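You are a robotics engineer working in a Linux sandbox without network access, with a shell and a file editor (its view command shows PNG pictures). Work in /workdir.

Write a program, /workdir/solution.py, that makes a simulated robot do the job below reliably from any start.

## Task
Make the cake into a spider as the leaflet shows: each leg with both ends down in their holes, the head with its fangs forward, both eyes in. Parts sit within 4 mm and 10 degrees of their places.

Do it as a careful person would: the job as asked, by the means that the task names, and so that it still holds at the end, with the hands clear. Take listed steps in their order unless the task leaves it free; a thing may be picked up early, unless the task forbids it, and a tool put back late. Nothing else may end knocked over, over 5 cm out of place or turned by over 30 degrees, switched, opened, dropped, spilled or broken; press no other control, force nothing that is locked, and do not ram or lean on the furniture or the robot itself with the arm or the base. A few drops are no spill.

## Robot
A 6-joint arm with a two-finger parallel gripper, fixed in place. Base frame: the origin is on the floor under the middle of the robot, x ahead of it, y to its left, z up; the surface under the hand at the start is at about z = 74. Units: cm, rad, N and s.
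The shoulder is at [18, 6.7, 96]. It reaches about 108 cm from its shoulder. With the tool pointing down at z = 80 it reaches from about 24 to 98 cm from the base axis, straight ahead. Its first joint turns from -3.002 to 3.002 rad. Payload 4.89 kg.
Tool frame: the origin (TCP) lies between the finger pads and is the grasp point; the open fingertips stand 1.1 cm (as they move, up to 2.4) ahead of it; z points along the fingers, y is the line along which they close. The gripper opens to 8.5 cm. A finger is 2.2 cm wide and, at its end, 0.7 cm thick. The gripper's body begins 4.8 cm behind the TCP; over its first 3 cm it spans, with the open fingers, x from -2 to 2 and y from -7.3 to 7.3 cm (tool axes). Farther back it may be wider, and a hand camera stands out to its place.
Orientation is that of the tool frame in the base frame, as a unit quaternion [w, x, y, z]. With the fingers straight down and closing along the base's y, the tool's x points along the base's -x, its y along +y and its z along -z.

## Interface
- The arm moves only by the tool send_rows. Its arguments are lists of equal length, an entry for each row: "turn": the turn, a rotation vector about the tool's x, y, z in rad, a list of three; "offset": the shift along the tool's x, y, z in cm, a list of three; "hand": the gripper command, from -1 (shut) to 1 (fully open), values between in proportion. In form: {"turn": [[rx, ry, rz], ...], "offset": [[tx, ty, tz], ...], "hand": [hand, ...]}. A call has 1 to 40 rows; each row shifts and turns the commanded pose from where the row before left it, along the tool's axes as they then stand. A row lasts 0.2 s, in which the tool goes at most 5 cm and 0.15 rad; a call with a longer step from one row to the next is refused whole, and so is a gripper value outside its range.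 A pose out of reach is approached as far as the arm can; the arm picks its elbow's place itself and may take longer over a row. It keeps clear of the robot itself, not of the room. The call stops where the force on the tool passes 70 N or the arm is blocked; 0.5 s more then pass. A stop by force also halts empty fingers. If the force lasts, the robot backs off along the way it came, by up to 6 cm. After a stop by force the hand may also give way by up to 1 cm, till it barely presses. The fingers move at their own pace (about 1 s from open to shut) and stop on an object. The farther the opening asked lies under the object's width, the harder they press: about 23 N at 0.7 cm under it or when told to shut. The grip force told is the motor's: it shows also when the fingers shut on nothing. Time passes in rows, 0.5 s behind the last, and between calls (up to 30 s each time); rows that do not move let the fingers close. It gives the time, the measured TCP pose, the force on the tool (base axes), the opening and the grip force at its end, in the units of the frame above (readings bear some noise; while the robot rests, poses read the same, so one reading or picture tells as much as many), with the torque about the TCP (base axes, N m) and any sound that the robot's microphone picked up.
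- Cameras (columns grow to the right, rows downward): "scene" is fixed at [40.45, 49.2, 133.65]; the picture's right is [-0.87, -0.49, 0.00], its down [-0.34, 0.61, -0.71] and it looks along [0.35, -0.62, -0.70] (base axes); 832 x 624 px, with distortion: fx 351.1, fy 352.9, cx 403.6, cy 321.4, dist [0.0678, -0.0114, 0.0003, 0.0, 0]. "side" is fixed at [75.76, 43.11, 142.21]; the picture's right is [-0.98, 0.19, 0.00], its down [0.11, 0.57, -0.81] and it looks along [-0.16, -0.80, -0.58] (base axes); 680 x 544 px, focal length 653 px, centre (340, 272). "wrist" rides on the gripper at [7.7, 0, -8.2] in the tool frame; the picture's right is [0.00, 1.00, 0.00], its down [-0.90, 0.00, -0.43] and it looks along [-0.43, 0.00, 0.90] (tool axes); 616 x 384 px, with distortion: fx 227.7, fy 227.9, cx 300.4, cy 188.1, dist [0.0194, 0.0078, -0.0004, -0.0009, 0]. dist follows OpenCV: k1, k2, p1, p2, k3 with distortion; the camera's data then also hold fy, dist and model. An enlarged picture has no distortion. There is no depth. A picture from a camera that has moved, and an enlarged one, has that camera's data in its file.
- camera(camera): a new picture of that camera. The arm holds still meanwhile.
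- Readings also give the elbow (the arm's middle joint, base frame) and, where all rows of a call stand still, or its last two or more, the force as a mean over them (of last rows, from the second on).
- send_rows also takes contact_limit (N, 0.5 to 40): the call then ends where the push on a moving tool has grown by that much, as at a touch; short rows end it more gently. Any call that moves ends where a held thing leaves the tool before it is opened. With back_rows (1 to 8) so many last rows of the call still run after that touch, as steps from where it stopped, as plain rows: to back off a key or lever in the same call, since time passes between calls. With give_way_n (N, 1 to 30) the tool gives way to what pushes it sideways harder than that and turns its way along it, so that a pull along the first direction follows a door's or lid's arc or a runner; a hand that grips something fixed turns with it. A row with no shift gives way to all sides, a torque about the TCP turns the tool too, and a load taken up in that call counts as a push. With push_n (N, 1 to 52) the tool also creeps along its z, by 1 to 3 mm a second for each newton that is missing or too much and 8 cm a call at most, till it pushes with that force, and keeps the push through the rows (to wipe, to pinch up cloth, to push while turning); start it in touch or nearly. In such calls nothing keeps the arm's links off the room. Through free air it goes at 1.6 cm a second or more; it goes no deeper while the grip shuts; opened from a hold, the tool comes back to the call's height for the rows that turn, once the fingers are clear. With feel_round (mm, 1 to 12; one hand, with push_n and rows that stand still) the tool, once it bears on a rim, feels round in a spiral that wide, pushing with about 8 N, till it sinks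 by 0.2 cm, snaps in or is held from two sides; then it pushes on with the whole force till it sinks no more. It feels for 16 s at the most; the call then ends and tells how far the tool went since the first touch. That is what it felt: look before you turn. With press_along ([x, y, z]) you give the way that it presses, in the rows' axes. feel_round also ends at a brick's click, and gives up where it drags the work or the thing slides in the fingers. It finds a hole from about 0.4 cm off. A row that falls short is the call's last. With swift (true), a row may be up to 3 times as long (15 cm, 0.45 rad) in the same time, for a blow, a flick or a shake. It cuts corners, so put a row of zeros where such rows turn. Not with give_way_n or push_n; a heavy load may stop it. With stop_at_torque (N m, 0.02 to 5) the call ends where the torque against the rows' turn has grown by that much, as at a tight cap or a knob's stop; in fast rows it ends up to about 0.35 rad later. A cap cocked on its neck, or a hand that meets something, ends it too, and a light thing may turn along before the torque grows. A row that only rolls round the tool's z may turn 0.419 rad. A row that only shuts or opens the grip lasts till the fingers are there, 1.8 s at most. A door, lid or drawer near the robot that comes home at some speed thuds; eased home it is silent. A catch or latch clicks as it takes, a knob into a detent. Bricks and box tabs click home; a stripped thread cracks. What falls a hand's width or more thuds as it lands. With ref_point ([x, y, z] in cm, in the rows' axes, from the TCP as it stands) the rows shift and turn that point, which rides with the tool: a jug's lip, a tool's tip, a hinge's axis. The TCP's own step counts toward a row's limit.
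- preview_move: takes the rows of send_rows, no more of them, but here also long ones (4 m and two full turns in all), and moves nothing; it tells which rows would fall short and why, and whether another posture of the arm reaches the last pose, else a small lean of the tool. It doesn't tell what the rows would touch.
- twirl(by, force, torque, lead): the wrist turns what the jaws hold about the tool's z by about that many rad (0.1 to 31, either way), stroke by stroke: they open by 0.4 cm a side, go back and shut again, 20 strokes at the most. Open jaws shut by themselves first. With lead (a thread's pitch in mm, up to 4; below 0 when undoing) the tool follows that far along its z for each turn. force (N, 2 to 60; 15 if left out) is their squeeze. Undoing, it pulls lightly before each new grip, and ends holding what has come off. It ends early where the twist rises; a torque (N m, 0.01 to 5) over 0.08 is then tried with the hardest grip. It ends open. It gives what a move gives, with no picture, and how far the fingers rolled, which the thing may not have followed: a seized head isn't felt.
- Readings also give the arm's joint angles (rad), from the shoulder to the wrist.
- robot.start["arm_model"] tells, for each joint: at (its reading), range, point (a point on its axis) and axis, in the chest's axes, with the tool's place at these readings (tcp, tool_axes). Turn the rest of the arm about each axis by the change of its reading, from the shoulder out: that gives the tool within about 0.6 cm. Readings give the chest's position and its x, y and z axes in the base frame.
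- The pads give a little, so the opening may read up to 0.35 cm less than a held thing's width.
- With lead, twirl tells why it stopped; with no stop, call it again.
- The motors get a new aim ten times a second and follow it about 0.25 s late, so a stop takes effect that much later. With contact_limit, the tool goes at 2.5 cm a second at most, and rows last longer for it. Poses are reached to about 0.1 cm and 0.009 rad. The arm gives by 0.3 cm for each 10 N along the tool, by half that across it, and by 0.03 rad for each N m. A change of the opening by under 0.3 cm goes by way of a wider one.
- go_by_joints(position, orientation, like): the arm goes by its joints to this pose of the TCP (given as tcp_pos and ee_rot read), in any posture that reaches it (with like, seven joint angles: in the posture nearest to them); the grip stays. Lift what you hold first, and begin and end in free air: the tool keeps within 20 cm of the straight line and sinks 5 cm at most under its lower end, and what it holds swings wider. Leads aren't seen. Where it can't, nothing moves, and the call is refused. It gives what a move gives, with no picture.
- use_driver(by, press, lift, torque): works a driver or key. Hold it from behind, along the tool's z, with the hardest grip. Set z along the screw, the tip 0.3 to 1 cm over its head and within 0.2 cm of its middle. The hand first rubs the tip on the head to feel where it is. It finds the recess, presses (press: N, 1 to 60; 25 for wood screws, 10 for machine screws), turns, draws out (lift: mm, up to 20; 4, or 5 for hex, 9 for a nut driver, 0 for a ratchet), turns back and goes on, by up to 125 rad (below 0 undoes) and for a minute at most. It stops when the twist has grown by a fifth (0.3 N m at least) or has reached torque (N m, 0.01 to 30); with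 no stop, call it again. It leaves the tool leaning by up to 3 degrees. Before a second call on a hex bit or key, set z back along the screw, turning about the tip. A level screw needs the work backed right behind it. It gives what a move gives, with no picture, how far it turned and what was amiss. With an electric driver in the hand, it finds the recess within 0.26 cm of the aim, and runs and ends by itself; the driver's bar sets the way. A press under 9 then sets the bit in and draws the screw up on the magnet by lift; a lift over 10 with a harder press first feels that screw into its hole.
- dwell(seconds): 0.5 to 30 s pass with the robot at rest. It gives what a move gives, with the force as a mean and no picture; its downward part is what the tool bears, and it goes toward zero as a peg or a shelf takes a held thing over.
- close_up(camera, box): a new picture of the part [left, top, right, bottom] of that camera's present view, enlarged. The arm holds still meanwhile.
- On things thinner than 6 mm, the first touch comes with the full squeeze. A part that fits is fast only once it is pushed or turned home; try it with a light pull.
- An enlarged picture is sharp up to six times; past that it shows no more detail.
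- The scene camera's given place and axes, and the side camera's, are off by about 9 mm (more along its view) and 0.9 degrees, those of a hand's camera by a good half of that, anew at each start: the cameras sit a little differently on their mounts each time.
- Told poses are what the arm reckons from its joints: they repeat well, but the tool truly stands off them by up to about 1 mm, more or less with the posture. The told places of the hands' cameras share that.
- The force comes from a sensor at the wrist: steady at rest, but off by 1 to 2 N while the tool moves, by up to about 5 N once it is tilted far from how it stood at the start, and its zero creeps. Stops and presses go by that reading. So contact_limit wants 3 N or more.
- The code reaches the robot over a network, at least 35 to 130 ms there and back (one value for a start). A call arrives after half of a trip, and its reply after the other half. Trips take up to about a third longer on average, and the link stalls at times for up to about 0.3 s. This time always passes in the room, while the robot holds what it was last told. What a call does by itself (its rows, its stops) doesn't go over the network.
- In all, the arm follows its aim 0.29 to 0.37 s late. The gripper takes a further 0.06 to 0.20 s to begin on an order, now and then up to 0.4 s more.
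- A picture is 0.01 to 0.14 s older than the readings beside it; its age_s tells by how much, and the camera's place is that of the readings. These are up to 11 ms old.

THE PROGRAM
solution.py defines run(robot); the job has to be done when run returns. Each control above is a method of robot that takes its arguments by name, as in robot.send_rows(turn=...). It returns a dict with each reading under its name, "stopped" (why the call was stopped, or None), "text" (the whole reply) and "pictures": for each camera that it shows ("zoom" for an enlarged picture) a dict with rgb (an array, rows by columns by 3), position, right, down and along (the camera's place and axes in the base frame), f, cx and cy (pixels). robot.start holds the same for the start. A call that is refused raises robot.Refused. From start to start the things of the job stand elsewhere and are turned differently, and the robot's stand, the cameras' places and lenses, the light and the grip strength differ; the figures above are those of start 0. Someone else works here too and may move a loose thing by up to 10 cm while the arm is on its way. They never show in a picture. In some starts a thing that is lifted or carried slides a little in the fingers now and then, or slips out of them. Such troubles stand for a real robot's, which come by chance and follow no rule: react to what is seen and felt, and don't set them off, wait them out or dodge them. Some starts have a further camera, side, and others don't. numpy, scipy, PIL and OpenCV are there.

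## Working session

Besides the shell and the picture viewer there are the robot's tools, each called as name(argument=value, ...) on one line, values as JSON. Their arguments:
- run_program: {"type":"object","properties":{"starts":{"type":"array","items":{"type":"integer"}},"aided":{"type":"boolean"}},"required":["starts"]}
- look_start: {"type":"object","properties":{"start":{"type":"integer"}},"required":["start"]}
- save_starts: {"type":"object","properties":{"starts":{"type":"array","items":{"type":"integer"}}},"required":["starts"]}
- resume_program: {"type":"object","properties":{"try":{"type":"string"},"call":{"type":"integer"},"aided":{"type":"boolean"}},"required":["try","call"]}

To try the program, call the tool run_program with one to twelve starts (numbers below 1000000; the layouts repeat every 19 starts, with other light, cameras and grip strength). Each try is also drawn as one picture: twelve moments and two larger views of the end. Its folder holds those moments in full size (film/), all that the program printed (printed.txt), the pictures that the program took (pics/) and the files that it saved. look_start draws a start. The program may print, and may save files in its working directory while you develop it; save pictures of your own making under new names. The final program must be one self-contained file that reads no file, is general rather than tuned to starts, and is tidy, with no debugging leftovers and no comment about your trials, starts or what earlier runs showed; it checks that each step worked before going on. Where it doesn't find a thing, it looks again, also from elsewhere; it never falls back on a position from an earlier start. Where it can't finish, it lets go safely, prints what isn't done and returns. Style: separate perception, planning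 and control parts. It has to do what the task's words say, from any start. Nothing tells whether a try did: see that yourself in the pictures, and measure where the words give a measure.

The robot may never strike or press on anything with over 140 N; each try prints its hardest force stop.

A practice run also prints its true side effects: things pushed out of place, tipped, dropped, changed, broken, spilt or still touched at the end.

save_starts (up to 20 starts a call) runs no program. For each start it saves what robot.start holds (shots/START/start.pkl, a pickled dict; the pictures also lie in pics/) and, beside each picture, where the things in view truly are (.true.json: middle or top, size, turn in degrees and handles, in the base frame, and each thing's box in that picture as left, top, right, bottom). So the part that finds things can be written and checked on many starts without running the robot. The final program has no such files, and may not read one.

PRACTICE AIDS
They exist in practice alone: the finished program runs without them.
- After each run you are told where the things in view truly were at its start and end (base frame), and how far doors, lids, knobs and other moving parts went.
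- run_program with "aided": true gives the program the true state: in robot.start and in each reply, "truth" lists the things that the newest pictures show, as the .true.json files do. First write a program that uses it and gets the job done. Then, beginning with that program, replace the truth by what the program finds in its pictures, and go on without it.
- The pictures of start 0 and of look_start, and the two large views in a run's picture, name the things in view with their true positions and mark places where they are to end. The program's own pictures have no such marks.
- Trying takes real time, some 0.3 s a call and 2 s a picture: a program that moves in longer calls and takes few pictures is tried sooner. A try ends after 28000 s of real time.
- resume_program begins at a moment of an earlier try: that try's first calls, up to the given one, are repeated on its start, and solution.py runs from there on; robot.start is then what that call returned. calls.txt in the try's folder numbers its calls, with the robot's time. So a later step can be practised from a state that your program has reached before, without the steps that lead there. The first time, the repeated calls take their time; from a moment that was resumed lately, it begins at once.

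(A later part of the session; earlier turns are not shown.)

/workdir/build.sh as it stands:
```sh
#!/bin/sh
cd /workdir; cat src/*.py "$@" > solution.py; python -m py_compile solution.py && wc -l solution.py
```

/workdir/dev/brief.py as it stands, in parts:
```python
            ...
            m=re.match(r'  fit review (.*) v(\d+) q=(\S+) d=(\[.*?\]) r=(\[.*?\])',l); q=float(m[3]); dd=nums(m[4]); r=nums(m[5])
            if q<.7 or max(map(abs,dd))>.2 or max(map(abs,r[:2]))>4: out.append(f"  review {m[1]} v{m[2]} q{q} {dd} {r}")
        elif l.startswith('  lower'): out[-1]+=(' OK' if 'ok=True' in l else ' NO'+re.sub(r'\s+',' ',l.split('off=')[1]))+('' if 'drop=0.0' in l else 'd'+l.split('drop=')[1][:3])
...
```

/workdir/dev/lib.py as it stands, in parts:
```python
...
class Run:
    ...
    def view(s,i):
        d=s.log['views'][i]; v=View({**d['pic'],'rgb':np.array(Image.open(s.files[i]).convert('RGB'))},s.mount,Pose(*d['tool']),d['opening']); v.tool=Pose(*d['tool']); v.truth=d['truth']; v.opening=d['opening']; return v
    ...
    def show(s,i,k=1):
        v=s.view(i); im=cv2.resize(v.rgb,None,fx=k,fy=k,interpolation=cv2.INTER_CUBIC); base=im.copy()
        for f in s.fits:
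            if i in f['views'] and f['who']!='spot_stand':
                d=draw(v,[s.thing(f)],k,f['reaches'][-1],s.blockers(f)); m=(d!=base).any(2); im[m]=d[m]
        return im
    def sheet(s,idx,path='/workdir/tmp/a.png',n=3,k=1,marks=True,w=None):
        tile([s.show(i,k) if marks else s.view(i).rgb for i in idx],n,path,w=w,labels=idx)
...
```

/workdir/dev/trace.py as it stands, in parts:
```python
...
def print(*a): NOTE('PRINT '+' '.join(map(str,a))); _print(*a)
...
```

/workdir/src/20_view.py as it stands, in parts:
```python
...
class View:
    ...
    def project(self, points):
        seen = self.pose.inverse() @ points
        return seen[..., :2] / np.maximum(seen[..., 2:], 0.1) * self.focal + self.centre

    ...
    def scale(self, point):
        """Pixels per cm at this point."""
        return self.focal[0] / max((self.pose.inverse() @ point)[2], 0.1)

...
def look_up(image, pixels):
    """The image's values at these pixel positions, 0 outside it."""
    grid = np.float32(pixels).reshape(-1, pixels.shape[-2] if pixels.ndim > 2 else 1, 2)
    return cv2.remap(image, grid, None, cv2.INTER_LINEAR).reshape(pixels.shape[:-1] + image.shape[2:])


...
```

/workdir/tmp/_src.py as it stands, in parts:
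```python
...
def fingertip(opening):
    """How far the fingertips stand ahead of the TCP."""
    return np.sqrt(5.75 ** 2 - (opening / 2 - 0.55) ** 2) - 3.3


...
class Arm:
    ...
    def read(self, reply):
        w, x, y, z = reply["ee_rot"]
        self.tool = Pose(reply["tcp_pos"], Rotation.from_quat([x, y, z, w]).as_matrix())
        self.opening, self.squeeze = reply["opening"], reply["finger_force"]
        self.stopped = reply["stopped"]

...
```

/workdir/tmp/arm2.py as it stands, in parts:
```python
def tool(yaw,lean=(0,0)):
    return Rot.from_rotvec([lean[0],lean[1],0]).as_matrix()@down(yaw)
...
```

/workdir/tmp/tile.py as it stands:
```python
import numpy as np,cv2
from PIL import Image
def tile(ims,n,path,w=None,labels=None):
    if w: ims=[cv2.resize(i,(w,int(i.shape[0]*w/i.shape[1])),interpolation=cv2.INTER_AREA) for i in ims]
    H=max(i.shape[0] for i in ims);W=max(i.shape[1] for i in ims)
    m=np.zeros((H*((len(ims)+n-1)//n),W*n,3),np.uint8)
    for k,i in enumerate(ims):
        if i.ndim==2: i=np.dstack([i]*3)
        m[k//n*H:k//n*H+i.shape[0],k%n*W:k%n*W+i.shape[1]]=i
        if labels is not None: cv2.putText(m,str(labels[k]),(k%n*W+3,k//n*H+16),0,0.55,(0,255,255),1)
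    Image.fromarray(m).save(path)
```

```bash
cd /workdir && grep -v "review.*leg" runs/024_start2/trace.txt | cut -c1-200 | tail -n +71; cat > /tmp/v.py <<'E'
exec(open('/workdir/dev/lib.py').read())
r=Run('024_start2')
r.sheet([22,39,40,41,70,71,72,73,74])
calls={v['call']:i for i,v in enumerate(r.log['views'])}; k=0
for c in range(1,135):
    if c in calls:
        if 50<c<64 or c>113: print(c,'view',calls[c],[t['centre'] for t in r.log['views'][calls[c]]['truth'] if 'eye' in t['name'] and t['centre'][2]<82 or 'eye' in t['name'] and t['centre'][2]>83])
    else:
        s=r.log['sends'][k]; k+=1
        if 50<c<64 or 117<c<131: print(c,s['t'],s['tcp'],s['opening'],s['squeeze'],s['stopped'],s['text'][-80:])
E
python /tmp/v.py
```

```text
  fit confirm eye v68 q=0.78 d=[-0.   -0.01 -0.  ] r=[-0.  0.  0.]
  opening 1.76 -> 1.76 sq=0.8 f=[0.6, -0.1, 0.3]
  mean squeeze 1.12
  held eye v69 q=0.79 d=[0. 0. 0.] r=[0. 0. 0.] z=77.69
  held eye v70 q=0.24 d=[0. 0. 0.] r=[0. 0. 0.] z=89.26
  fit watch_place head v70 q=0.79 d=[-0.02 -0.01  0.  ] r=[-0.  -0.  -0.1]
  held eye v71 q=0.40 d=[0. 0. 0.] r=[0. 0. 0.] z=86.82
  fit watch_place head v71 q=0.86 d=[ 0.01 -0.01 -0.  ] r=[0. 0. 0.]
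  creep(0.3, 4.0) left=[-0.04  0.05 -0.05] rot=0.2 f=[0.7, 1.2, 0.2] sq=1.2
  creep(0.2, 4.0, 0.0) left=[-0.04  0.07  0.04] rot=0.4 f=[0.6, 1.4, 0.1] sq=0.6
  held eye v72 q=0.39 d=[0. 0. 0.] r=[0. 0. 0.] z=83.84
  fit watch_place head v72 q=0.95 d=[-0.01 -0.02  0.  ] r=[0.  0.  0.1]
  lower drop=0.6 stir=0.0 ok=True off=[-0.05  0.07  0.54]
  opening 2.90 -> 2.95 sq=0.1 f=[0.8, 1.4, 0.1]
  fit review cake board v73 q=0.79 d=[ 0.01 -0.    0.  ] r=[ 0.  0. -0.]
  fit review head v73 q=0.90 d=[ 0.    0.02 -0.  ] r=[-0.2 -1.2 -0.7]
  fit review eye v73 q=0.99 d=[-0.01  0.    0.01] r=[-0.3 -0.2 -0. ]
  fit review eye v73 q=1.00 d=[0.02 0.   0.17] r=[0.  0.9 0.1]
PRINT The spider is complete.
end t=1136.3 cpu=24
51 776.1 [42.91, -55.08, 77.07] 3.0 0.4 None 
52 777.0 [42.91, -55.08, 77.07] 3.0 0.7 None 
53 778.0 [42.91, -55.08, 77.07] 3.0 0.0 None 
54 779.0 [42.91, -55.08, 77.07] 3.0 0.3 None 
55 780.0 [42.91, -55.08, 77.07] 3.0 0.3 None 
56 781.1 [42.91, -55.08, 77.07] 3.0 0.1 None 
57 783.6 [42.95, -55.13, 79.57] 3.0 0.1 None 
58 view 22 [[43.4, -55.2, 77.5]]
59 788.4 [18.11, -49.21, 80.57] 3.0 0.1 None 
60 view 23 [[37.5, -61.0, 74.9]]
61 790.0 [18.11, -49.22, 80.58] 3.0 0.1 None 
62 791.0 [18.11, -49.22, 80.58] 3.0 0.0 None 
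63 791.9 [18.11, -49.21, 80.58] 3.0 0.2 None 
116 view 39 [[37.5, -61.0, 74.9]]
118 881.2 [38.4, -60.14, 77.12] 2.88 0.0 None 
119 882.6 [38.39, -60.13, 77.12] 1.83 1.0 None 
120 883.5 [38.39, -60.12, 77.12] 1.83 0.5 None 
121 884.5 [38.39, -60.13, 77.12] 1.83 0.7 None 
122 885.5 [38.39, -60.13, 77.12] 1.83 1.1 None 
123 886.5 [38.39, -60.13, 77.12] 1.83 0.6 None 
124 887.4 [38.39, -60.12, 77.12] 1.83 0.4 None 
125 890.0 [38.37, -60.13, 79.64] 1.83 1.3 None 
126 view 40 [[37.5, -61.0, 77.4]]
127 899.7 [62.06, -11.75, 92.51] 1.81 0.2 None 
128 901.0 [62.15, -11.68, 92.48] 1.81 0.0 None 
129 view 41 [[37.8, -60.9, 74.9]]
130 902.7 [62.15, -11.68, 92.48] 1.81 0.1 None 
```

View /workdir/tmp/a.png

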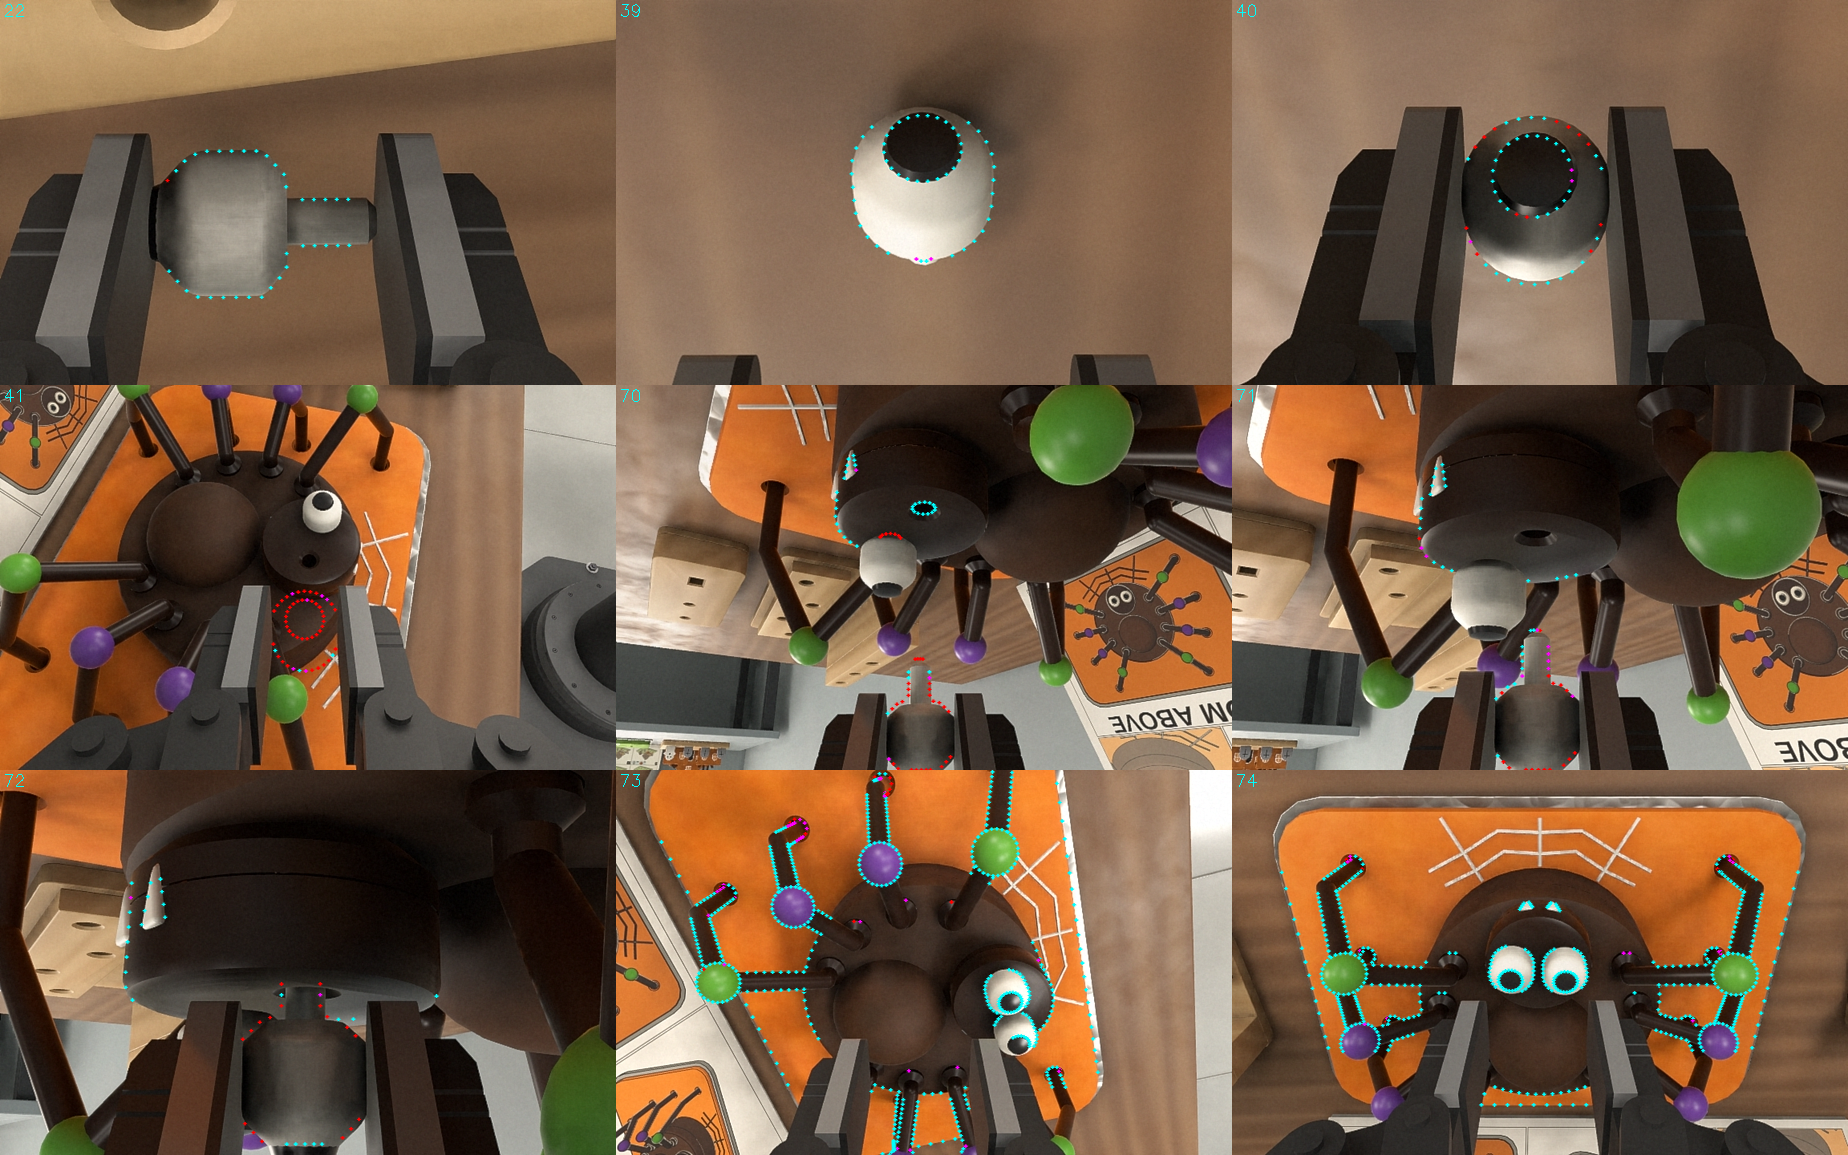

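```bash
cd /workdir && ./build.sh dev/trace.py
```

```text
1796 solution.py
```

run_program(starts=[19,22,23,25,26,27,29,30,31,32], aided=true)

```text
start 19: the program ran to its end; ended at 635 s after 347 calls; force stops 0; side effects: none; picture: runs/025_start19/film.png
truly, at the start (base frame, cm): long chocolate leg middle [88.9, -7.5, 80.2], turned 105.0 degrees; short chocolate leg middle [84.5, -9.5, 79.6], turned 105.0 degrees; long chocolate leg middle [79.7, -10.0, 80.2], turned 105.0 degrees; short chocolate leg middle [75.3, -12.1, 79.6], turned 105.0 degrees; long chocolate leg middle [53.1, -53.2, 80.2], turned 133.0 degrees; short chocolate leg middle [50.1, -57.1, 79.6], turned 133.0 degrees; long chocolate leg middle [46.0, -59.7, 80.2], turned 133.0 degrees; short chocolate leg middle [43.0, -63.5, 79.6], turned 133.0 degrees; chocolate spider head middle [46.2, -43.6, 75.8], turned 17.0 degrees; sugar eye middle [33.3, -68.4, 75.5], turned 3.0 degrees; sugar eye middle [25.5, -51.4, 75.5], turned 155.0 degrees; cake board middle [64.5, -33.3, 78.4], turned -135.0 degrees; topper stand middle [38.1, -48.7, 75.1], turned -149.0 degrees
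truly, at the end (base frame, cm): long chocolate leg middle [65.6, -23.9, 80.2], turned 77.0 degrees; short chocolate leg middle [68.9, -26.5, 79.6], turned 49.0 degrees; long chocolate leg middle [72.4, -33.6, 80.2], turned -7.0 degrees; short chocolate leg middle [71.1, -29.6, 79.6], turned 21.0 degrees; long chocolate leg middle [64.7, -41.2, 80.2], turned -83.0 degrees; short chocolate leg middle [60.8, -40.0, 79.6], turned -111.0 degrees; long chocolate leg middle [55.1, -34.5, 80.2], turned -167.0 degrees; short chocolate leg middle [57.6, -37.8, 79.6], turned -139.0 degrees; chocolate spider head middle [60.8, -29.6, 80.6], turned -131.0 degrees; sugar eye middle [61.4, -28.6, 82.8], turned 111.0 degrees; sugar eye middle [59.9, -30.4, 82.8], turned -146.0 degrees; cake board middle [64.5, -33.3, 78.4], turned -135.0 degrees; leaflet middle [81.0, -50.8, 87.3], turned -134.0 degrees; drying block middle [81.9, -9.0, 77.1], turned -165.0 degrees; topper stand middle [38.1, -48.7, 75.1], turned -149.0 degrees; drying block middle [47.5, -57.8, 77.1], turned -137.0 degrees
The spider is complete.

start 22: the program ran to its end; ended at 674 s after 355 calls; force stops 0; side effects: none; picture: runs/025_start22/film.png
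truly, at the start (base frame, cm): long chocolate leg middle [96.4, -14.5, 80.2], turned 117.0 degrees; short chocolate leg middle [92.5, -17.4, 79.6], turned 117.0 degrees; long chocolate leg middle [87.9, -18.8, 80.2], turned 117.0 degrees; short chocolate leg middle [83.9, -21.7, 79.6], turned 117.0 degrees; long chocolate leg middle [48.3, -57.8, 80.2], turned 137.0 degrees; short chocolate leg middle [45.7, -61.9, 79.6], turned 137.0 degrees; long chocolate leg middle [41.8, -64.9, 80.2], turned 137.0 degrees; short chocolate leg middle [39.2, -69.0, 79.6], turned 137.0 degrees; chocolate spider head middle [24.7, -65.2, 75.9], turned -133.0 degrees; sugar eye middle [26.2, -57.8, 75.5], turned 134.0 degrees; sugar eye middle [43.2, -48.2, 75.5], turned -49.0 degrees; topper stand middle [33.2, -50.2, 75.1], turned -135.0 degrees; drying block middle [43.1, -62.8, 77.1], turned -133.0 degrees
truly, at the end (base frame, cm): long chocolate leg middle [62.1, -27.4, 80.2], turned 77.0 degrees; short chocolate leg middle [65.3, -30.0, 79.6], turned 49.0 degrees; long chocolate leg middle [68.8, -37.1, 80.2], turned -6.0 degrees; short chocolate leg middle [67.6, -33.2, 79.6], turned 22.0 degrees; long chocolate leg middle [61.2, -44.8, 80.2], turned -83.0 degrees; short chocolate leg middle [57.2, -43.5, 79.6], turned -112.0 degrees; long chocolate leg middle [51.5, -38.0, 80.2], turned -167.0 degrees; short chocolate leg middle [54.1, -41.3, 79.6], turned -139.0 degrees; chocolate spider head middle [57.2, -33.2, 80.6], turned -136.0 degrees; sugar eye middle [58.0, -32.3, 82.8], turned 117.0 degrees; sugar eye middle [56.3, -33.9, 82.8], turned -38.0 degrees; cake board middle [61.0, -36.9, 78.4], turned -135.0 degrees; leaflet middle [78.6, -53.5, 87.3], turned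 -135.0 degrees; drying block middle [89.8, -17.3, 77.1], turned -153.0 degrees; topper stand middle [33.2, -50.2, 75.1], turned -135.0 degrees; drying block middle [43.1, -62.8, 77.1], turned -133.0 degrees
The spider is complete.

start 23: the program ran to its end; ended at 623 s after 336 calls; force stops 0; side effects: none; picture: runs/025_start23/film.png
truly, at the start (base frame, cm): long chocolate leg middle [89.3, -3.9, 80.2], turned 126.0 degrees; short chocolate leg middle [85.9, -7.4, 79.6], turned 126.0 degrees; long chocolate leg middle [81.5, -9.6, 80.2], turned 126.0 degrees; short chocolate leg middle [78.1, -13.1, 79.6], turned 126.0 degrees; long chocolate leg middle [52.9, -50.3, 80.2], turned 136.0 degrees; short chocolate leg middle [50.2, -54.3, 79.6], turned 136.0 degrees; long chocolate leg middle [46.3, -57.2, 80.2], turned 136.0 degrees; short chocolate leg middle [43.5, -61.2, 79.6], turned 136.0 degrees; chocolate spider head middle [38.1, -40.0, 75.7], turned 43.0 degrees; sugar eye middle [31.2, -64.8, 75.5], turned 5.0 degrees; sugar eye middle [34.5, -56.7, 75.5], turned 25.0 degrees; topper stand middle [32.2, -47.6, 75.1], turned -138.0 degrees; drying block middle [47.6, -55.2, 77.1], turned -134.0 degrees
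truly, at the end (base frame, cm): long chocolate leg middle [65.6, -23.9, 80.2], turned 77.0 degrees; short chocolate leg middle [68.9, -26.5, 79.6], turned 49.0 degrees; long chocolate leg middle [72.4, -33.6, 80.2], turned -7.0 degrees; short chocolate leg middle [71.1, -29.7, 79.6], turned 20.0 degrees; long chocolate leg middle [64.7, -41.3, 80.2], turned -84.0 degrees; short chocolate leg middle [60.8, -40.0, 79.6], turned -112.0 degrees; long chocolate leg middle [55.1, -34.5, 80.2], turned -167.0 degrees; short chocolate leg middle [57.6, -37.8, 79.6], turned -139.0 degrees; chocolate spider head middle [60.8, -29.6, 80.6], turned -135.0 degrees; sugar eye middle [61.5, -28.6, 82.8], turned 125.0 degrees; sugar eye middle [59.9, -30.3, 82.8], turned 59.0 degrees; cake board middle [64.5, -33.4, 78.4], turned -135.0 degrees; leaflet middle [80.9, -50.0, 87.3], turned -136.0 degrees; drying block middle [83.2, -7.8, 77.1], turned -144.0 degrees; drying block middle [47.6, -55.2, 77.1], turned -134.0 degrees; topper stand middle [32.2, -47.6, 75.1], turned -138.0 degrees
The spider is complete.

start 25: the program ran to its end; ended at 662 s after 351 calls; force stops 0; side effects: none; picture: runs/025_start25/film.png
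truly, at the start (base frame, cm): long chocolate leg middle [91.3, -6.1, 80.2], turned 121.0 degrees; short chocolate leg middle [87.6, -9.3, 79.6], turned 121.0 degrees; long chocolate leg middle [83.1, -11.1, 80.2], turned 121.0 degrees; short chocolate leg middle [79.4, -14.2, 79.6], turned 121.0 degrees; long chocolate leg middle [55.4, -55.3, 80.2], turned 139.0 degrees; short chocolate leg middle [52.8, -59.4, 79.6], turned 139.0 degrees; long chocolate leg middle [49.0, -62.5, 80.2], turned 139.0 degrees; short chocolate leg middle [46.5, -66.6, 79.6], turned 139.0 degrees; chocolate spider head middle [33.8, -71.5, 75.9], turned 66.0 degrees; sugar eye middle [37.7, -43.8, 75.5], turned 68.0 degrees; sugar eye middle [47.0, -41.4, 75.5], turned 136.0 degrees; drying block middle [84.9, -9.4, 77.1], turned -149.0 degrees; cake board middle [68.0, -36.9, 78.4], turned -135.0 degrees
truly, at the end (base frame, cm): long chocolate leg middle [69.1, -27.4, 80.2], turned 77.0 degrees; short chocolate leg middle [72.4, -30.0, 79.6], turned 49.0 degrees; long chocolate leg middle [75.9, -37.1, 80.2], turned -7.0 degrees; short chocolate leg middle [74.7, -33.2, 79.6], turned 21.0 degrees; long chocolate leg middle [68.3, -44.8, 80.2], turned -83.0 degrees; short chocolate leg middle [64.3, -43.5, 79.6], turned -111.0 degrees; long chocolate leg middle [58.6, -38.0, 80.2], turned -168.0 degrees; short chocolate leg middle [61.1, -41.3, 79.6], turned -139.0 degrees; chocolate spider head middle [64.3, -33.1, 80.6], turned -134.0 degrees; sugar eye middle [65.0, -32.2, 82.8], turned 163.0 degrees; sugar eye middle [63.3, -33.8, 82.8], turned 148.0 degrees; cake board middle [68.0, -36.9, 78.4], turned -135.0 degrees; leaflet middle [88.2, -50.7, 87.3], turned -135.0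 degrees; drying block middle [84.9, -9.4, 77.1], turned -149.0 degrees; drying block middle [50.3, -60.4, 77.1], turned -131.0 degrees; topper stand middle [40.3, -50.2, 75.1], turned -135.0 degrees
The spider is complete.

start 26: the program ran to its end; ended at 649 s after 346 calls; force stops 0; side effects: none; picture: runs/025_start26/film.png
truly, at the start (base frame, cm): long chocolate leg middle [68.0, -8.3, 80.2], turned 159.0 degrees; short chocolate leg middle [67.0, -13.0, 79.6], turned 159.0 degrees; long chocolate leg middle [64.5, -17.2, 80.2], turned 159.0 degrees; short chocolate leg middle [63.6, -22.0, 79.6], turned 159.0 degrees; long chocolate leg middle [36.7, -65.1, 80.2], turned 118.0 degrees; short chocolate leg middle [32.8, -68.1, 79.6], turned 117.0 degrees; long chocolate leg middle [28.2, -69.6, 80.2], turned 118.0 degrees; short chocolate leg middle [24.3, -72.5, 79.6], turned 117.0 degrees; chocolate spider head middle [24.3, -47.2, 75.7], turned 83.0 degrees; sugar eye middle [14.3, -66.7, 75.5], turned 37.0 degrees; sugar eye middle [13.7, -59.8, 75.5], turned -127.0 degrees; topper stand middle [23.7, -53.8, 75.1], turned -141.0 degrees; drying block middle [30.1, -68.1, 77.1], turned -153.0 degrees
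truly, at the end (base frame, cm): long chocolate leg middle [51.5, -31.0, 80.2], turned 77.0 degrees; short chocolate leg middle [57.0, -36.7, 79.6], turned 22.0 degrees; long chocolate leg middle [58.3, -40.6, 80.2], turned -7.0 degrees; short chocolate leg middle [43.5, -44.8, 79.6], turned -139.0 degrees; long chocolate leg middle [50.6, -48.3, 80.2], turned -83.0 degrees; short chocolate leg middle [46.6, -47.1, 79.6], turned -110.0 degrees; long chocolate leg middle [40.9, -41.5, 80.2], turned -167.0 degrees; short chocolate leg middle [54.7, -33.5, 79.6], turned 49.0 degrees; chocolate spider head middle [46.6, -36.7, 80.6], turned -135.0 degrees; sugar eye middle [47.2, -35.8, 82.8], turned -19.0 degrees; sugar eye middle [45.6, -37.4, 82.8], turned -91.0 degrees; cake board middle [50.4, -40.4, 78.4], turned -135.0 degrees; leaflet middle [67.5, -57.5, 87.3], turned -135.0 degrees; drying block middle [65.0, -14.8, 77.1], turned -111.0 degrees; topper stand middle [23.7, -53.8, 75.1], turned -141.0 degrees; drying block middle [30.1, -68.1, 77.1], turned -153.0 degrees
The spider is complete.

start 27: the program ran to its end; ended at 756 s after 387 calls; force stops 0; side effects: none; picture: runs/025_start27/film.png
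truly, at the start (base frame, cm): long chocolate leg middle [95.2, -13.5, 80.2], turned 167.0 degrees; short chocolate leg middle [94.9, -18.4, 79.6], turned 167.0 degrees; long chocolate leg middle [93.0, -22.9, 80.2], turned 167.0 degrees; short chocolate leg middle [92.7, -27.7, 79.6], turned 167.0 degrees; long chocolate leg middle [53.7, -59.8, 80.2], turned 140.0 degrees; short chocolate leg middle [51.2, -64.0, 79.6], turned 140.0 degrees; long chocolate leg middle [47.6, -67.2, 80.2], turned 140.0 degrees; short chocolate leg middle [45.1, -71.4, 79.6], turned 140.0 degrees; chocolate spider head middle [23.0, -68.9, 75.9], turned 63.0 degrees; sugar eye middle [34.7, -71.8, 75.5], turned 30.0 degrees; sugar eye middle [40.9, -43.4, 75.5], turned -15.0 degrees; topper stand middle [36.8, -53.7, 75.1], turned -135.0 degrees
truly, at the end (base frame, cm): long chocolate leg middle [65.6, -31.0, 80.2], turned 77.0 degrees; short chocolate leg middle [68.9, -33.5, 79.6], turned 49.0 degrees; long chocolate leg middle [72.4, -40.6, 80.2], turned -6.0 degrees; short chocolate leg middle [71.1, -36.7, 79.6], turned 21.0 degrees; long chocolate leg middle [64.7, -48.3, 80.2], turned -83.0 degrees; short chocolate leg middle [60.8, -47.1, 79.6], turned -111.0 degrees; long chocolate leg middle [55.1, -41.6, 80.2], turned -167.0 degrees; short chocolate leg middle [57.6, -44.8, 79.6], turned -139.0 degrees; chocolate spider head middle [60.9, -36.8, 80.6], turned -136.0 degrees; sugar eye middle [61.6, -35.9, 82.8], turned 133.0 degrees; sugar eye middle [59.9, -37.4, 82.8], turned 1.0 degrees; cake board middle [64.5, -40.4, 78.4], turned -135.0 degrees; leaflet middle [81.6, -57.5, 87.3], turned -135.0 degrees; drying block middle [93.1, -20.4, 77.1], turned -103.0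 degrees; drying block middle [48.8, -65.1, 77.1], turned -130.0 degrees; topper stand middle [36.8, -53.7, 75.1], turned -135.0 degrees
rear right long leg: the long leg cannot be set in as it is held
The spider is complete.

start 29: the program ran to its end; ended at 631 s after 329 calls; force stops 0; side effects: none; picture: runs/025_start29/film.png
truly, at the start (base frame, cm): long chocolate leg middle [82.4, -1.9, 80.2], turned 155.0 degrees; short chocolate leg middle [81.1, -6.6, 79.6], turned 155.0 degrees; long chocolate leg middle [78.4, -10.6, 80.2], turned 155.0 degrees; short chocolate leg middle [77.1, -15.3, 79.6], turned 155.0 degrees; long chocolate leg middle [48.6, -51.4, 80.2], turned 119.0 degrees; short chocolate leg middle [44.8, -54.5, 79.6], turned 119.0 degrees; long chocolate leg middle [40.2, -56.1, 80.2], turned 119.0 degrees; short chocolate leg middle [36.4, -59.1, 79.6], turned 119.0 degrees; chocolate spider head middle [28.5, -39.7, 75.9], turned 118.0 degrees; sugar eye middle [42.8, -37.8, 75.5], turned -54.0 degrees; sugar eye middle [24.3, -48.9, 75.5], turned 24.0 degrees; topper stand middle [33.3, -43.1, 75.1], turned -135.0 degrees; drying block middle [42.1, -54.5, 77.1], turned -151.0 degrees
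truly, at the end (base frame, cm): long chocolate leg middle [62.1, -20.2, 80.2], turned 78.0 degrees; short chocolate leg middle [65.4, -22.9, 79.6], turned 48.0 degrees; long chocolate leg middle [68.9, -30.0, 80.2], turned -7.0 degrees; short chocolate leg middle [67.6, -26.1, 79.6], turned 21.0 degrees; long chocolate leg middle [61.2, -37.7, 80.2], turned -83.0 degrees; short chocolate leg middle [57.3, -36.4, 79.6], turned -111.0 degrees; long chocolate leg middle [51.5, -31.0, 80.2], turned -167.0 degrees; short chocolate leg middle [54.1, -34.2, 79.6], turned -139.0 degrees; chocolate spider head middle [57.3, -26.1, 80.6], turned -136.0 degrees; sugar eye middle [56.3, -26.8, 82.8], turned -64.0 degrees; sugar eye middle [58.0, -25.2, 82.8], turned 175.0 degrees; cake board middle [61.0, -29.8, 78.4], turned -135.0 degrees; leaflet middle [78.0, -46.9, 87.3], turned -134.0 degrees; drying block middle [79.0, -8.3, 77.1], turned -115.0 degrees; topper stand middle [33.3, -43.1, 75.1], turned -135.0 degrees; drying block middle [42.1, -54.5, 77.1], turned -151.0 degrees
The spider is complete.

start 30: the program ran to its end; ended at 922 s after 509 calls; force stops 0; side effects: none; picture: runs/025_start30/film.png
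truly, at the start (base frame, cm): long chocolate leg middle [86.9, -8.4, 80.2], turned 111.0 degrees; short chocolate leg middle [82.7, -10.9, 79.6], turned 111.0 degrees; long chocolate leg middle [78.0, -11.8, 80.2], turned 111.0 degrees; short chocolate leg middle [73.8, -14.3, 79.6], turned 111.0 degrees; long chocolate leg middle [49.4, -57.0, 80.2], turned 141.0 degrees; short chocolate leg middle [47.0, -61.3, 79.6], turned 141.0 degrees; long chocolate leg middle [43.4, -64.5, 80.2], turned 141.0 degrees; short chocolate leg middle [40.9, -68.7, 79.6], turned 141.0 degrees; chocolate spider head middle [20.3, -60.9, 75.9], turned -107.0 degrees; sugar eye middle [38.0, -74.2, 75.5], turned -146.0 degrees; sugar eye middle [43.9, -53.1, 75.0], turned 43.0 degrees; topper stand middle [35.7, -47.9, 75.1], turned -108.0 degrees; cake board middle [61.0, -36.9, 78.4], turned -135.0 degrees; drying block middle [44.5, -62.3, 77.1], turned -129.0 degrees
truly, at the end (base frame, cm): long chocolate leg middle [62.1, -27.4, 80.2], turned 77.0 degrees; short chocolate leg middle [65.4, -29.9, 79.6], turned 49.0 degrees; long chocolate leg middle [69.0, -37.2, 80.2], turned -7.0 degrees; short chocolate leg middle [67.6, -33.1, 79.6], turned 20.0 degrees; long chocolate leg middle [61.2, -44.8, 80.2], turned -84.0 degrees; short chocolate leg middle [57.2, -43.5, 79.6], turned -111.0 degrees; long chocolate leg middle [51.4, -38.0, 80.2], turned -167.0 degrees; short chocolate leg middle [54.0, -41.3, 79.6], turned -140.0 degrees; chocolate spider head middle [57.3, -33.2, 80.6], turned -134.0 degrees; sugar eye middle [56.4, -33.9, 82.8], turned -62.0 degrees; sugar eye middle [58.0, -32.3, 82.8], turned -126.0 degrees; cake board middle [61.0, -36.9, 78.4], turned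 -135.0 degrees; leaflet middle [83.5, -47.8, 87.3], turned -134.0 degrees; drying block middle [80.0, -10.5, 77.1], turned -159.0 degrees; topper stand middle [35.7, -47.9, 75.1], turned -108.0 degrees; drying block middle [44.5, -62.3, 77.1], turned -129.0 degrees
head: the head is no longer where it was
right eye: the eye is not in the fingers
The spider is complete.

start 31: the program ran to its end; ended at 652 s after 335 calls; force stops 0; side effects: none; picture: runs/025_start31/film.png
truly, at the start (base frame, cm): long chocolate leg middle [90.3, -12.7, 80.2], turned 102.0 degrees; short chocolate leg middle [85.8, -14.5, 79.6], turned 102.0 degrees; long chocolate leg middle [80.9, -14.8, 80.2], turned 102.0 degrees; short chocolate leg middle [76.4, -16.6, 79.6], turned 102.0 degrees; long chocolate leg middle [49.6, -55.8, 80.2], turned 142.0 degrees; short chocolate leg middle [47.3, -60.1, 79.6], turned 142.0 degrees; long chocolate leg middle [43.7, -63.4, 80.2], turned 142.0 degrees; short chocolate leg middle [41.3, -67.6, 79.6], turned 142.0 degrees; chocolate spider head middle [27.2, -68.7, 75.9], turned -121.0 degrees; sugar eye middle [35.9, -71.8, 75.5], turned 68.0 degrees; sugar eye middle [27.7, -46.0, 75.5], turned -100.0 degrees; cake board middle [61.0, -36.9, 78.4], turned -135.0 degrees
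truly, at the end (base frame, cm): long chocolate leg middle [62.1, -27.4, 80.2], turned 77.0 degrees; short chocolate leg middle [65.4, -30.0, 79.6], turned 49.0 degrees; long chocolate leg middle [68.9, -37.1, 80.2], turned -6.0 degrees; short chocolate leg middle [67.6, -33.2, 79.6], turned 21.0 degrees; long chocolate leg middle [61.2, -44.8, 80.2], turned -83.0 degrees; short chocolate leg middle [57.2, -43.5, 79.6], turned -111.0 degrees; long chocolate leg middle [51.5, -38.0, 80.2], turned -167.0 degrees; short chocolate leg middle [54.1, -41.3, 79.6], turned -139.0 degrees; chocolate spider head middle [57.3, -33.1, 80.6], turned -136.0 degrees; sugar eye middle [57.9, -32.3, 82.8], turned 146.0 degrees; sugar eye middle [56.3, -33.8, 82.8], turned -76.0 degrees; cake board middle [61.0, -36.9, 78.4], turned -135.0 degrees; leaflet middle [78.1, -54.0, 87.3], turned -135.0 degrees; drying block middle [83.2, -13.8, 77.1], turned -168.0 degrees; drying block middle [44.8, -61.2, 77.1], turned -128.0 degrees; topper stand middle [33.3, -50.2, 75.1], turned -135.0 degrees
The spider is complete.

start 32: the program ran to its end; ended at 622 s after 330 calls; force stops 0; side effects: none; picture: runs/025_start32/film.png
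truly, at the start (base frame, cm): long chocolate leg middle [78.0, -9.7, 80.2], turned 161.0 degrees; short chocolate leg middle [77.1, -14.5, 79.6], turned 161.0 degrees; long chocolate leg middle [74.8, -18.7, 80.2], turned 161.0 degrees; short chocolate leg middle [73.9, -23.5, 79.6], turned 161.0 degrees; long chocolate leg middle [41.2, -57.7, 80.2], turned 138.0 degrees; short chocolate leg middle [38.6, -61.8, 79.6], turned 138.0 degrees; long chocolate leg middle [34.9, -64.9, 80.2], turned 138.0 degrees; short chocolate leg middle [32.3, -69.0, 79.6], turned 138.0 degrees; chocolate spider head middle [29.4, -51.6, 76.7], turned -142.0 degrees; sugar eye middle [34.0, -79.1, 75.5], turned 36.0 degrees; sugar eye middle [32.0, -43.1, 75.5], turned -160.0 degrees; topper stand middle [26.2, -54.0, 75.1], turned -142.0 degrees; drying block middle [36.1, -62.8, 77.1], turned -132.0 degrees; cake board middle [57.4, -40.4, 78.4], turned -135.0 degrees
truly, at the end (base frame, cm): long chocolate leg middle [58.6, -31.0, 80.2], turned 77.0 degrees; short chocolate leg middle [61.8, -33.5, 79.6], turned 48.0 degrees; long chocolate leg middle [65.3, -40.7, 80.2], turned -7.0 degrees; short chocolate leg middle [64.1, -36.7, 79.6], turned 20.0 degrees; long chocolate leg middle [57.6, -48.3, 80.2], turned -83.0 degrees; short chocolate leg middle [53.7, -47.0, 79.6], turned -110.0 degrees; long chocolate leg middle [48.0, -41.6, 80.2], turned -167.0 degrees; short chocolate leg middle [50.5, -44.8, 79.6], turned -139.0 degrees; chocolate spider head middle [53.7, -36.7, 80.6], turned -134.0 degrees; sugar eye middle [54.4, -35.7, 82.8], turned 151.0 degrees; sugar eye middle [52.8, -37.3, 82.8], turned -137.0 degrees; cake board middle [57.4, -40.4, 78.4], turned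 -135.0 degrees; leaflet middle [74.5, -57.5, 87.3], turned -135.0 degrees; drying block middle [75.1, -16.3, 77.1], turned -109.0 degrees; drying block middle [36.1, -62.8, 77.1], turned -132.0 degrees; topper stand middle [26.2, -54.0, 75.1], turned -142.0 degrees
The spider is complete.
```

```bash
cd /workdir; cp -r src tmp/src_025; sed -i 's/if q<.7 or max(map(abs,dd))>.2 or/if q<.7 or max(map(abs,dd))>.25 or/' dev/brief.py; python dev/brief.py '025_start*' | grep -v -E "^[A-Z]+ t[0-9]+ c[0-9]+ L[0-9]+: F[0-9.]+( h[7-9][0-9]| h100)+ OK$" | grep -v "inspect\|complete" | cut -c1-260
```

```text
##### 025_start19
  survey 8 legs; head [ 46.6 -43.6 75.9] t36; eye [ 25.6 -51.5 76. ] t0; eye [ 33.4 -68.4 76. ] t0 stand=True
FRSL t181 c103 L26: F0.50 h89 h94 h97 h82(v37 -0.0,0.0,0.2 r0,-0,0) OK
RLLL t233 c131 L26: F0.30 h75 h72 h100(v44 0.0,0.0,-0.1 r1,3,0) h100 h90 OK
H t419 c234 L23: SLIP F0.88 h77 h73 h90(v71 0.0,0.0,-0.2 r6,6,2) h91 OK
LE t507 c271 L0: F0.04 F0.04 F1.04 h79 h95 h93 stop h85 w30(v85 0.0,0.1,-0.0) OK
RE t585 c319 L0: F1.04 h77 h93 h86 h82(v93 0.0,0.0,0.2 r-0,0,-0) w25(v93 0.1,0.0,0.0) OK
  end t=634.7 cpu=33
##### 025_start22
  survey 8 legs; head [ 24.8 -65.3 76.6] t63; eye [ 43.3 -48. 76. ] t0; eye [ 26.3 -57.7 76. ] t0 stand=True
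RLLL t244 c131 L26: F0.62 h89 h99 h97(v44 -0.0,0.0,0.0 r0,3,0) h97 h90 OK
FLLL t286 c155 L26: F0.38 h90 h93 h94 h90(v51 -0.0,-0.0,0.2 r0,-1,0) OK
H t442 c234 L0: F1.34 h93 h96 h94 h91 w45(v72 -0.0,0.0,-0.0) OK
LE t520 c270 L0: F0.12 F0.10 F0.98 h86 h85 h83 h92 OK
RE t602 c318 L0: F0.04 F0.68 h88 h88 h97(v93 0.0,-0.0,0.2 r-0,-0,-0) stop h86 w30(v94 0.0,0.0,0.0) OK
  end t=673.8 cpu=26
##### 025_start23
  survey 8 legs; head [ 38.6 -40.4 75.4] t79; eye [ 34.4 -56.7 76. ] t0; eye [ 31. -64.8 76. ] t0 stand=True
RRSL t145 c81 L26: F0.24 F0.80 h96 h92 h89 h88 OK
H t435 c241 L23: F1.44 h80 h95 h97 h96(v72 0.1,0.0,0.3 r5,-4,-0) OK
RE t573 c308 L0: F0.66 h84 h90 h95 h86 w40(v91 0.0,0.0,-0.0) OK
  end t=622.5 cpu=35
##### 025_start25
  survey 8 legs; head [ 33.8 -71.4 76.8] t0; eye [ 37.6 -43.7 76.1] t0; eye [ 46.9 -41.4 76.1] t0 stand=True
RLSL t57 c36 L26: F0.82 h94 h84 h89 h76(v22 -0.0,-0.0,0.4 r0,-0,0) OK
FLLL t286 c153 L26: F0.42 h95 h89 h89 h76(v50 0.0,-0.0,0.7 r0,-1,-0) NO[-0.08 0.01 0.59] h70 h81 OK
H t455 c239 L0: SLIP F1.20 h88 h78 h79 h90(v73 0.0,-0.1,0.2 r1,-1,0) w30(v73 0.0,-0.0,0.0) OK
LE t531 c275 L0: F0.04 F0.06 F0.64 h78 h88 h90 stop h94 OK
RE t611 c323 L0: F0.86 h77 h97 h97 stop h90 w45(v94 0.0,0.0,-0.0) OK
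  end t=661.4 cpu=39
##### 025_start26
  survey 8 legs; head [ 23.8 -46.9 76.2] t41; eye [ 13.7 -59.7 75.9] t0; eye [ 14.2 -66.6 75.9] t0 stand=True
RLSL t56 c36 L26: F0.92 h97 h87 h90 h83(v22 0.0,-0.0,0.6 r-0,-1,0) NO[-0.03 -0.01 0.58] h88 h85(v24 -0.0,0.1,1.0 r0,-3,1) NO[ 0.02 -0.11 0.92] h100(v25 0.0,-0.0,0.1 r1,6,0) h98 h95 OK
FRSL t206 c119 L26: F0.40 h96 h91 h95(v41 -0.0,-0.0,0.1 r0,3,0) h97 h93 OK
RLLL t258 c149 L26: F0.82 h88 h94 h88 h82 w67(v51 -0.0,0.0,0.0) OK
RRLL t336 c193 L26: F2.16 h88 h54(v59 0.0,-0.1,0.2 r1,-7,2) h82(v60 -0.0,0.0,-0.0 r-1,8,-0) h91 h85 OK
FRLL t377 c217 L26: F0.54 h98 h89 h95 h84(v67 -0.0,0.0,0.4 r-0,0,-0) OK
H t450 c252 L23: SLIP F0.80 h90 h88 h79 stop h68 OK
LE t529 c288 L0: F0.48 h86 h93 h83 h74 w20(v89 -0.0,-0.0,0.0) OK
RE t588 c318 L0: F0.28 h79 h93 h89 h71 w5(v97 -0.0,-0.0,-0.0) OK
  end t=648.5 cpu=39
##### 025_start27
  survey 8 legs; head [ 23. -69. 76.7] t50; eye [ 40.9 -43.4 75.9] t0; eye [ 34.7 -71.8 75.9] t0 stand=True
RRLL t326 c175 L17: F0.66 h85 h94 h99 h85
  PRINT rear right long leg: the long leg cannot be set in as it is held
  survey 2 legs; head [ 23. -69. 76.7] t47; eye [ 40.9 -43.4 75.9] t0; eye [ 34.7 -71.8 75.9] t0 stand=True
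RRLL t416 c225 L17: F0.46 h87 h83 h94(v71 0.0,0.0,-0.1 r0,3,-0) h95 h82 OK
FRLL t468 c249 L26: F0.14 F0.70 h84 h89 h91 h86 w67(v79 0.0,-0.0,0.0) OK
H t556 c293 L0: SLIP F0.66 h95 h95 h89 h92 w50(v90 -0.0,-0.0,0.0) OK
LE t636 c329 L0: F0.34 h80 h84 h82 stop h82 w35(v101 0.1,0.0,-0.0) OK
RE t700 c359 L0: F0.66 h82 h77 h91 h86(v109 -0.1,-0.1,0.2 r1,0,-0) w30(v109 -0.0,-0.0,-0.0) OK
  end t=756.2 cpu=36
##### 025_start29
  survey 8 legs; head [ 28.6 -39.8 76.7] t0; eye [ 42.9 -38. 76. ] t0; eye [ 24.3 -49. 76. ] t0 stand=True
RLLL t243 c131 L26: F0.32 h78 h62 h100(v44 0.0,0.0,0.0 r0,6,-0) h100 h92 OK
H t443 c235 L0: SLIP F0.98 h87 h90 h92 h89(v72 0.0,-0.0,0.2 r-0,-0,-0) w60(v72 0.0,-0.0,0.0) OK
RE t582 c301 L0: F0.54 h80 h97 h95 stop h92 w60(v91 0.0,0.0,-0.0) OK
  end t=631.2 cpu=31
##### 025_start30
  survey 8 legs; head [ 20.4 -60.8 76.7] t0; eye [ 43.5 -52.8 75.1] t100; eye [ 38. -74.2 76. ] t0 stand=True
RLLL t237 c131 L26: F0.36 h93 h99 h97(v44 -0.0,0.0,-0.0 r1,3,0) h97 h90 OK
RRLL t317 c177 L26: F0.20 F0.62 h90 h91 h92 h88 OK
H t438 c243 L0: c0(v69 0.0,0.0,0.0)
  PRINT head: the head is no longer where it was
  survey 0 legs; head [ 14.3 -66.1 76.5] t45; eye [ 38. -74.2 76. ] t0; eye [ 43.6 -52.8 75.1] t100 stand=True
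LE t608 c321 L0: F0.42 h89 h88 h93 h90 w65(v103 -0.0,-0.0,0.0) OK
  NOTE bare v107 [ 23. -64.  74.] True
SE t671 c353 L57: F0.06 c45(v109 0.0,-0.0,0.1) F0.08 c47(v110 -0.0,-0.0,-0.0) F0.04 c45(v111 -0.0,0.0,-0.0) F0.36 h22(v112 0.0,0.0,0.0 r0,0,0)
  PRINT right eye: the eye is not in the fingers
  survey 0 legs; eye [ 43.5 -52.9 75.1] t101 stand=True
  NOTE bare v128 [ 23. -64.  74.] True
SE t802 c447 L57: F0.80 h88 h69
RE t862 c472 L0: F0.12 F0.32 h91(v137 0.0,0.0,0.1 r-3,-3,-0) h88 h86 h71 w35(v140 0.0,0.0,-0.0) OK
  end t=921.9 cpu=44
##### 025_start31
  survey 8 legs; head [ 27.2 -68.8 76.6] t22; eye [ 27.7 -46. 76. ] t0; eye [ 35.9 -71.9 76. ] t0 stand=True
RRSL t148 c81 L26: F0.34 h93 h91 h92 h69(v32 0.0,-0.0,0.8 r0,-1,0) NO[0.04 0.02 0.7 ] h92(v33 0.0,-0.0,-0.7 r-0,2,0) h92 h82 OK
H t458 c241 L0: F1.10 h95 h96 h98 h95 w60(v74 0.0,0.0,-0.0) OK
LE t537 c277 L0: F0.68 h80 h85 h85 stop h91 OK
RE t600 c307 L0: F0.84 h81 h90 h88 h85 w40(v93 0.0,0.0,-0.0) OK
  end t=652.0 cpu=33
##### 025_start32
  survey 8 legs; head [ 29.3 -51.6 77.5] t0; eye [ 34.1 -79.1 76. ] t0; eye [ 32. -43.2 76. ] t0 stand=True
RRLL t317 c175 L26: F0.46 h98 h88 h95(v54 0.0,-0.0,0.1 r-0,7,-0) h99 h89 OK
FRLL t359 c199 L26: F0.42 h91 h91 h91 h85(v61 -0.0,0.0,0.2 r-0,0,-0) OK
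H t435 c234 L0: F1.54 h94 h91 h93 w64(v71 0.0,0.0,-0.0) h93 w40(v72 0.0,-0.0,-0.0) OK
RE t569 c300 L0: F0.36 h65 h82 h75 h86(v91 -0.0,-0.0,0.2 r0,-0,-0) w40(v91 -0.0,0.0,-0.0) OK
  end t=622.0 cpu=29
```

```bash
cd /workdir && cat > /tmp/v.py <<'E'
exec(open('/workdir/dev/lib.py').read())
r=Run('025_start30')
# unproject the inner face of a pad from a view with wide open fingers
ims=[]
for i in (6,68+1):
    v=r.view(i); print(i,v.opening,v.scale(v.tool.p))
    for side in (1,-1):
        xs=np.arange(-2,2,.01); zs=np.arange(-3,1,.01)+fingertip(v.opening)
        G=xs[None,:,None]*X+zs[::-1,None,None]*Z+side*v.opening/2*Y
        im=look_up(v.rgb,v.project(v.tool@G)); im=np.uint8(np.clip(im*2.,0,255)); cv2.rectangle(im,(90,100),(310,400),(0,255,255),1); ims.append(im)
ims+=[cv2.resize(r.show(i),(640,400))[:,120:520] for i in (108,109,111,112)]
tile(ims,4,'tmp/a.png')
E
python /tmp/v.py; grep -n "shift eye" -A24 runs/025_start30/trace.txt | head -26 | cut -c1-140
```

```text
6 8.52 31.507793055162352
69 5.93 84.44641538781137
233:== shift eye t=671.9 call=353 from [ 43.6 -52.8  75.1] to [ 22.6 -63.6  76. ] tilt 0 lean=57
234-  opening 2.90 -> 2.93 sq=0.0 f=[0.2, 0.2, 0.2]
235-  fit confirm eye v108 q=0.94 d=[ 0.01 -0.02  0.13] r=[ 0. -0. -0.]
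236-  creep(0.5, 4.0) left=[ 0.03 -0.05 -0.02] rot=0.3 f=[-0.4, 0.2, -0.4] sq=0.1
237-  creep(0.3, 4.0) left=[-0.07 -0.03  0.05] rot=0.5 f=[-0.9, 0.5, -0.3] sq=0.1
238-  opening 1.79 -> 1.85 sq=0.1 f=[-0.8, 0.5, -0.1]
239-  mean squeeze 0.06
240-  opening 2.45 -> 2.45 sq=0.0 f=[-0.4, 0.5, 0.0]
241-  opening 2.60 -> 2.59 sq=0.1 f=[-0.6, 0.4, -0.1]
242-  fit confirm eye v109 q=0.45 d=[ 0.01 -0.    0.14] r=[-0.  0.  0.]
243-  opening 1.79 -> 1.8 sq=0.0 f=[-0.6, 0.1, -0.1]
244-  mean squeeze 0.08
245-  opening 2.45 -> 2.47 sq=0.0 f=[-0.4, 0.0, -0.1]
246-  opening 2.60 -> 2.59 sq=0.1 f=[-0.5, 0.0, -0.2]
247-  fit confirm eye v110 q=0.47 d=[-0.01 -0.02 -0.01] r=[-0.1  0.1  0. ]
248-  opening 1.76 -> 1.8 sq=0.1 f=[-0.3, -0.1, -0.2]
249-  mean squeeze 0.04
250-  opening 2.45 -> 2.47 sq=0.0 f=[-0.5, -0.2, -0.3]
251-  opening 2.60 -> 2.57 sq=0.0 f=[-0.4, -0.3, 0.0]
252-  fit confirm eye v111 q=0.45 d=[-0.01  0.   -0.01] r=[-0.   0.1  0. ]
253-  opening 1.73 -> 1.75 sq=0.0 f=[-0.5, 0.0, -0.2]
254-  mean squeeze 0.36
255-  held eye v112 q=0.22 d=[0. 0. 0.] r=[0. 0. 0.] z=77.51
256-PRINT right eye: the eye is not in the fingers
257-  opening 2.90 -> 2.88 sq=0.0 f=[-0.4, 0.1, -0.6]
--
```

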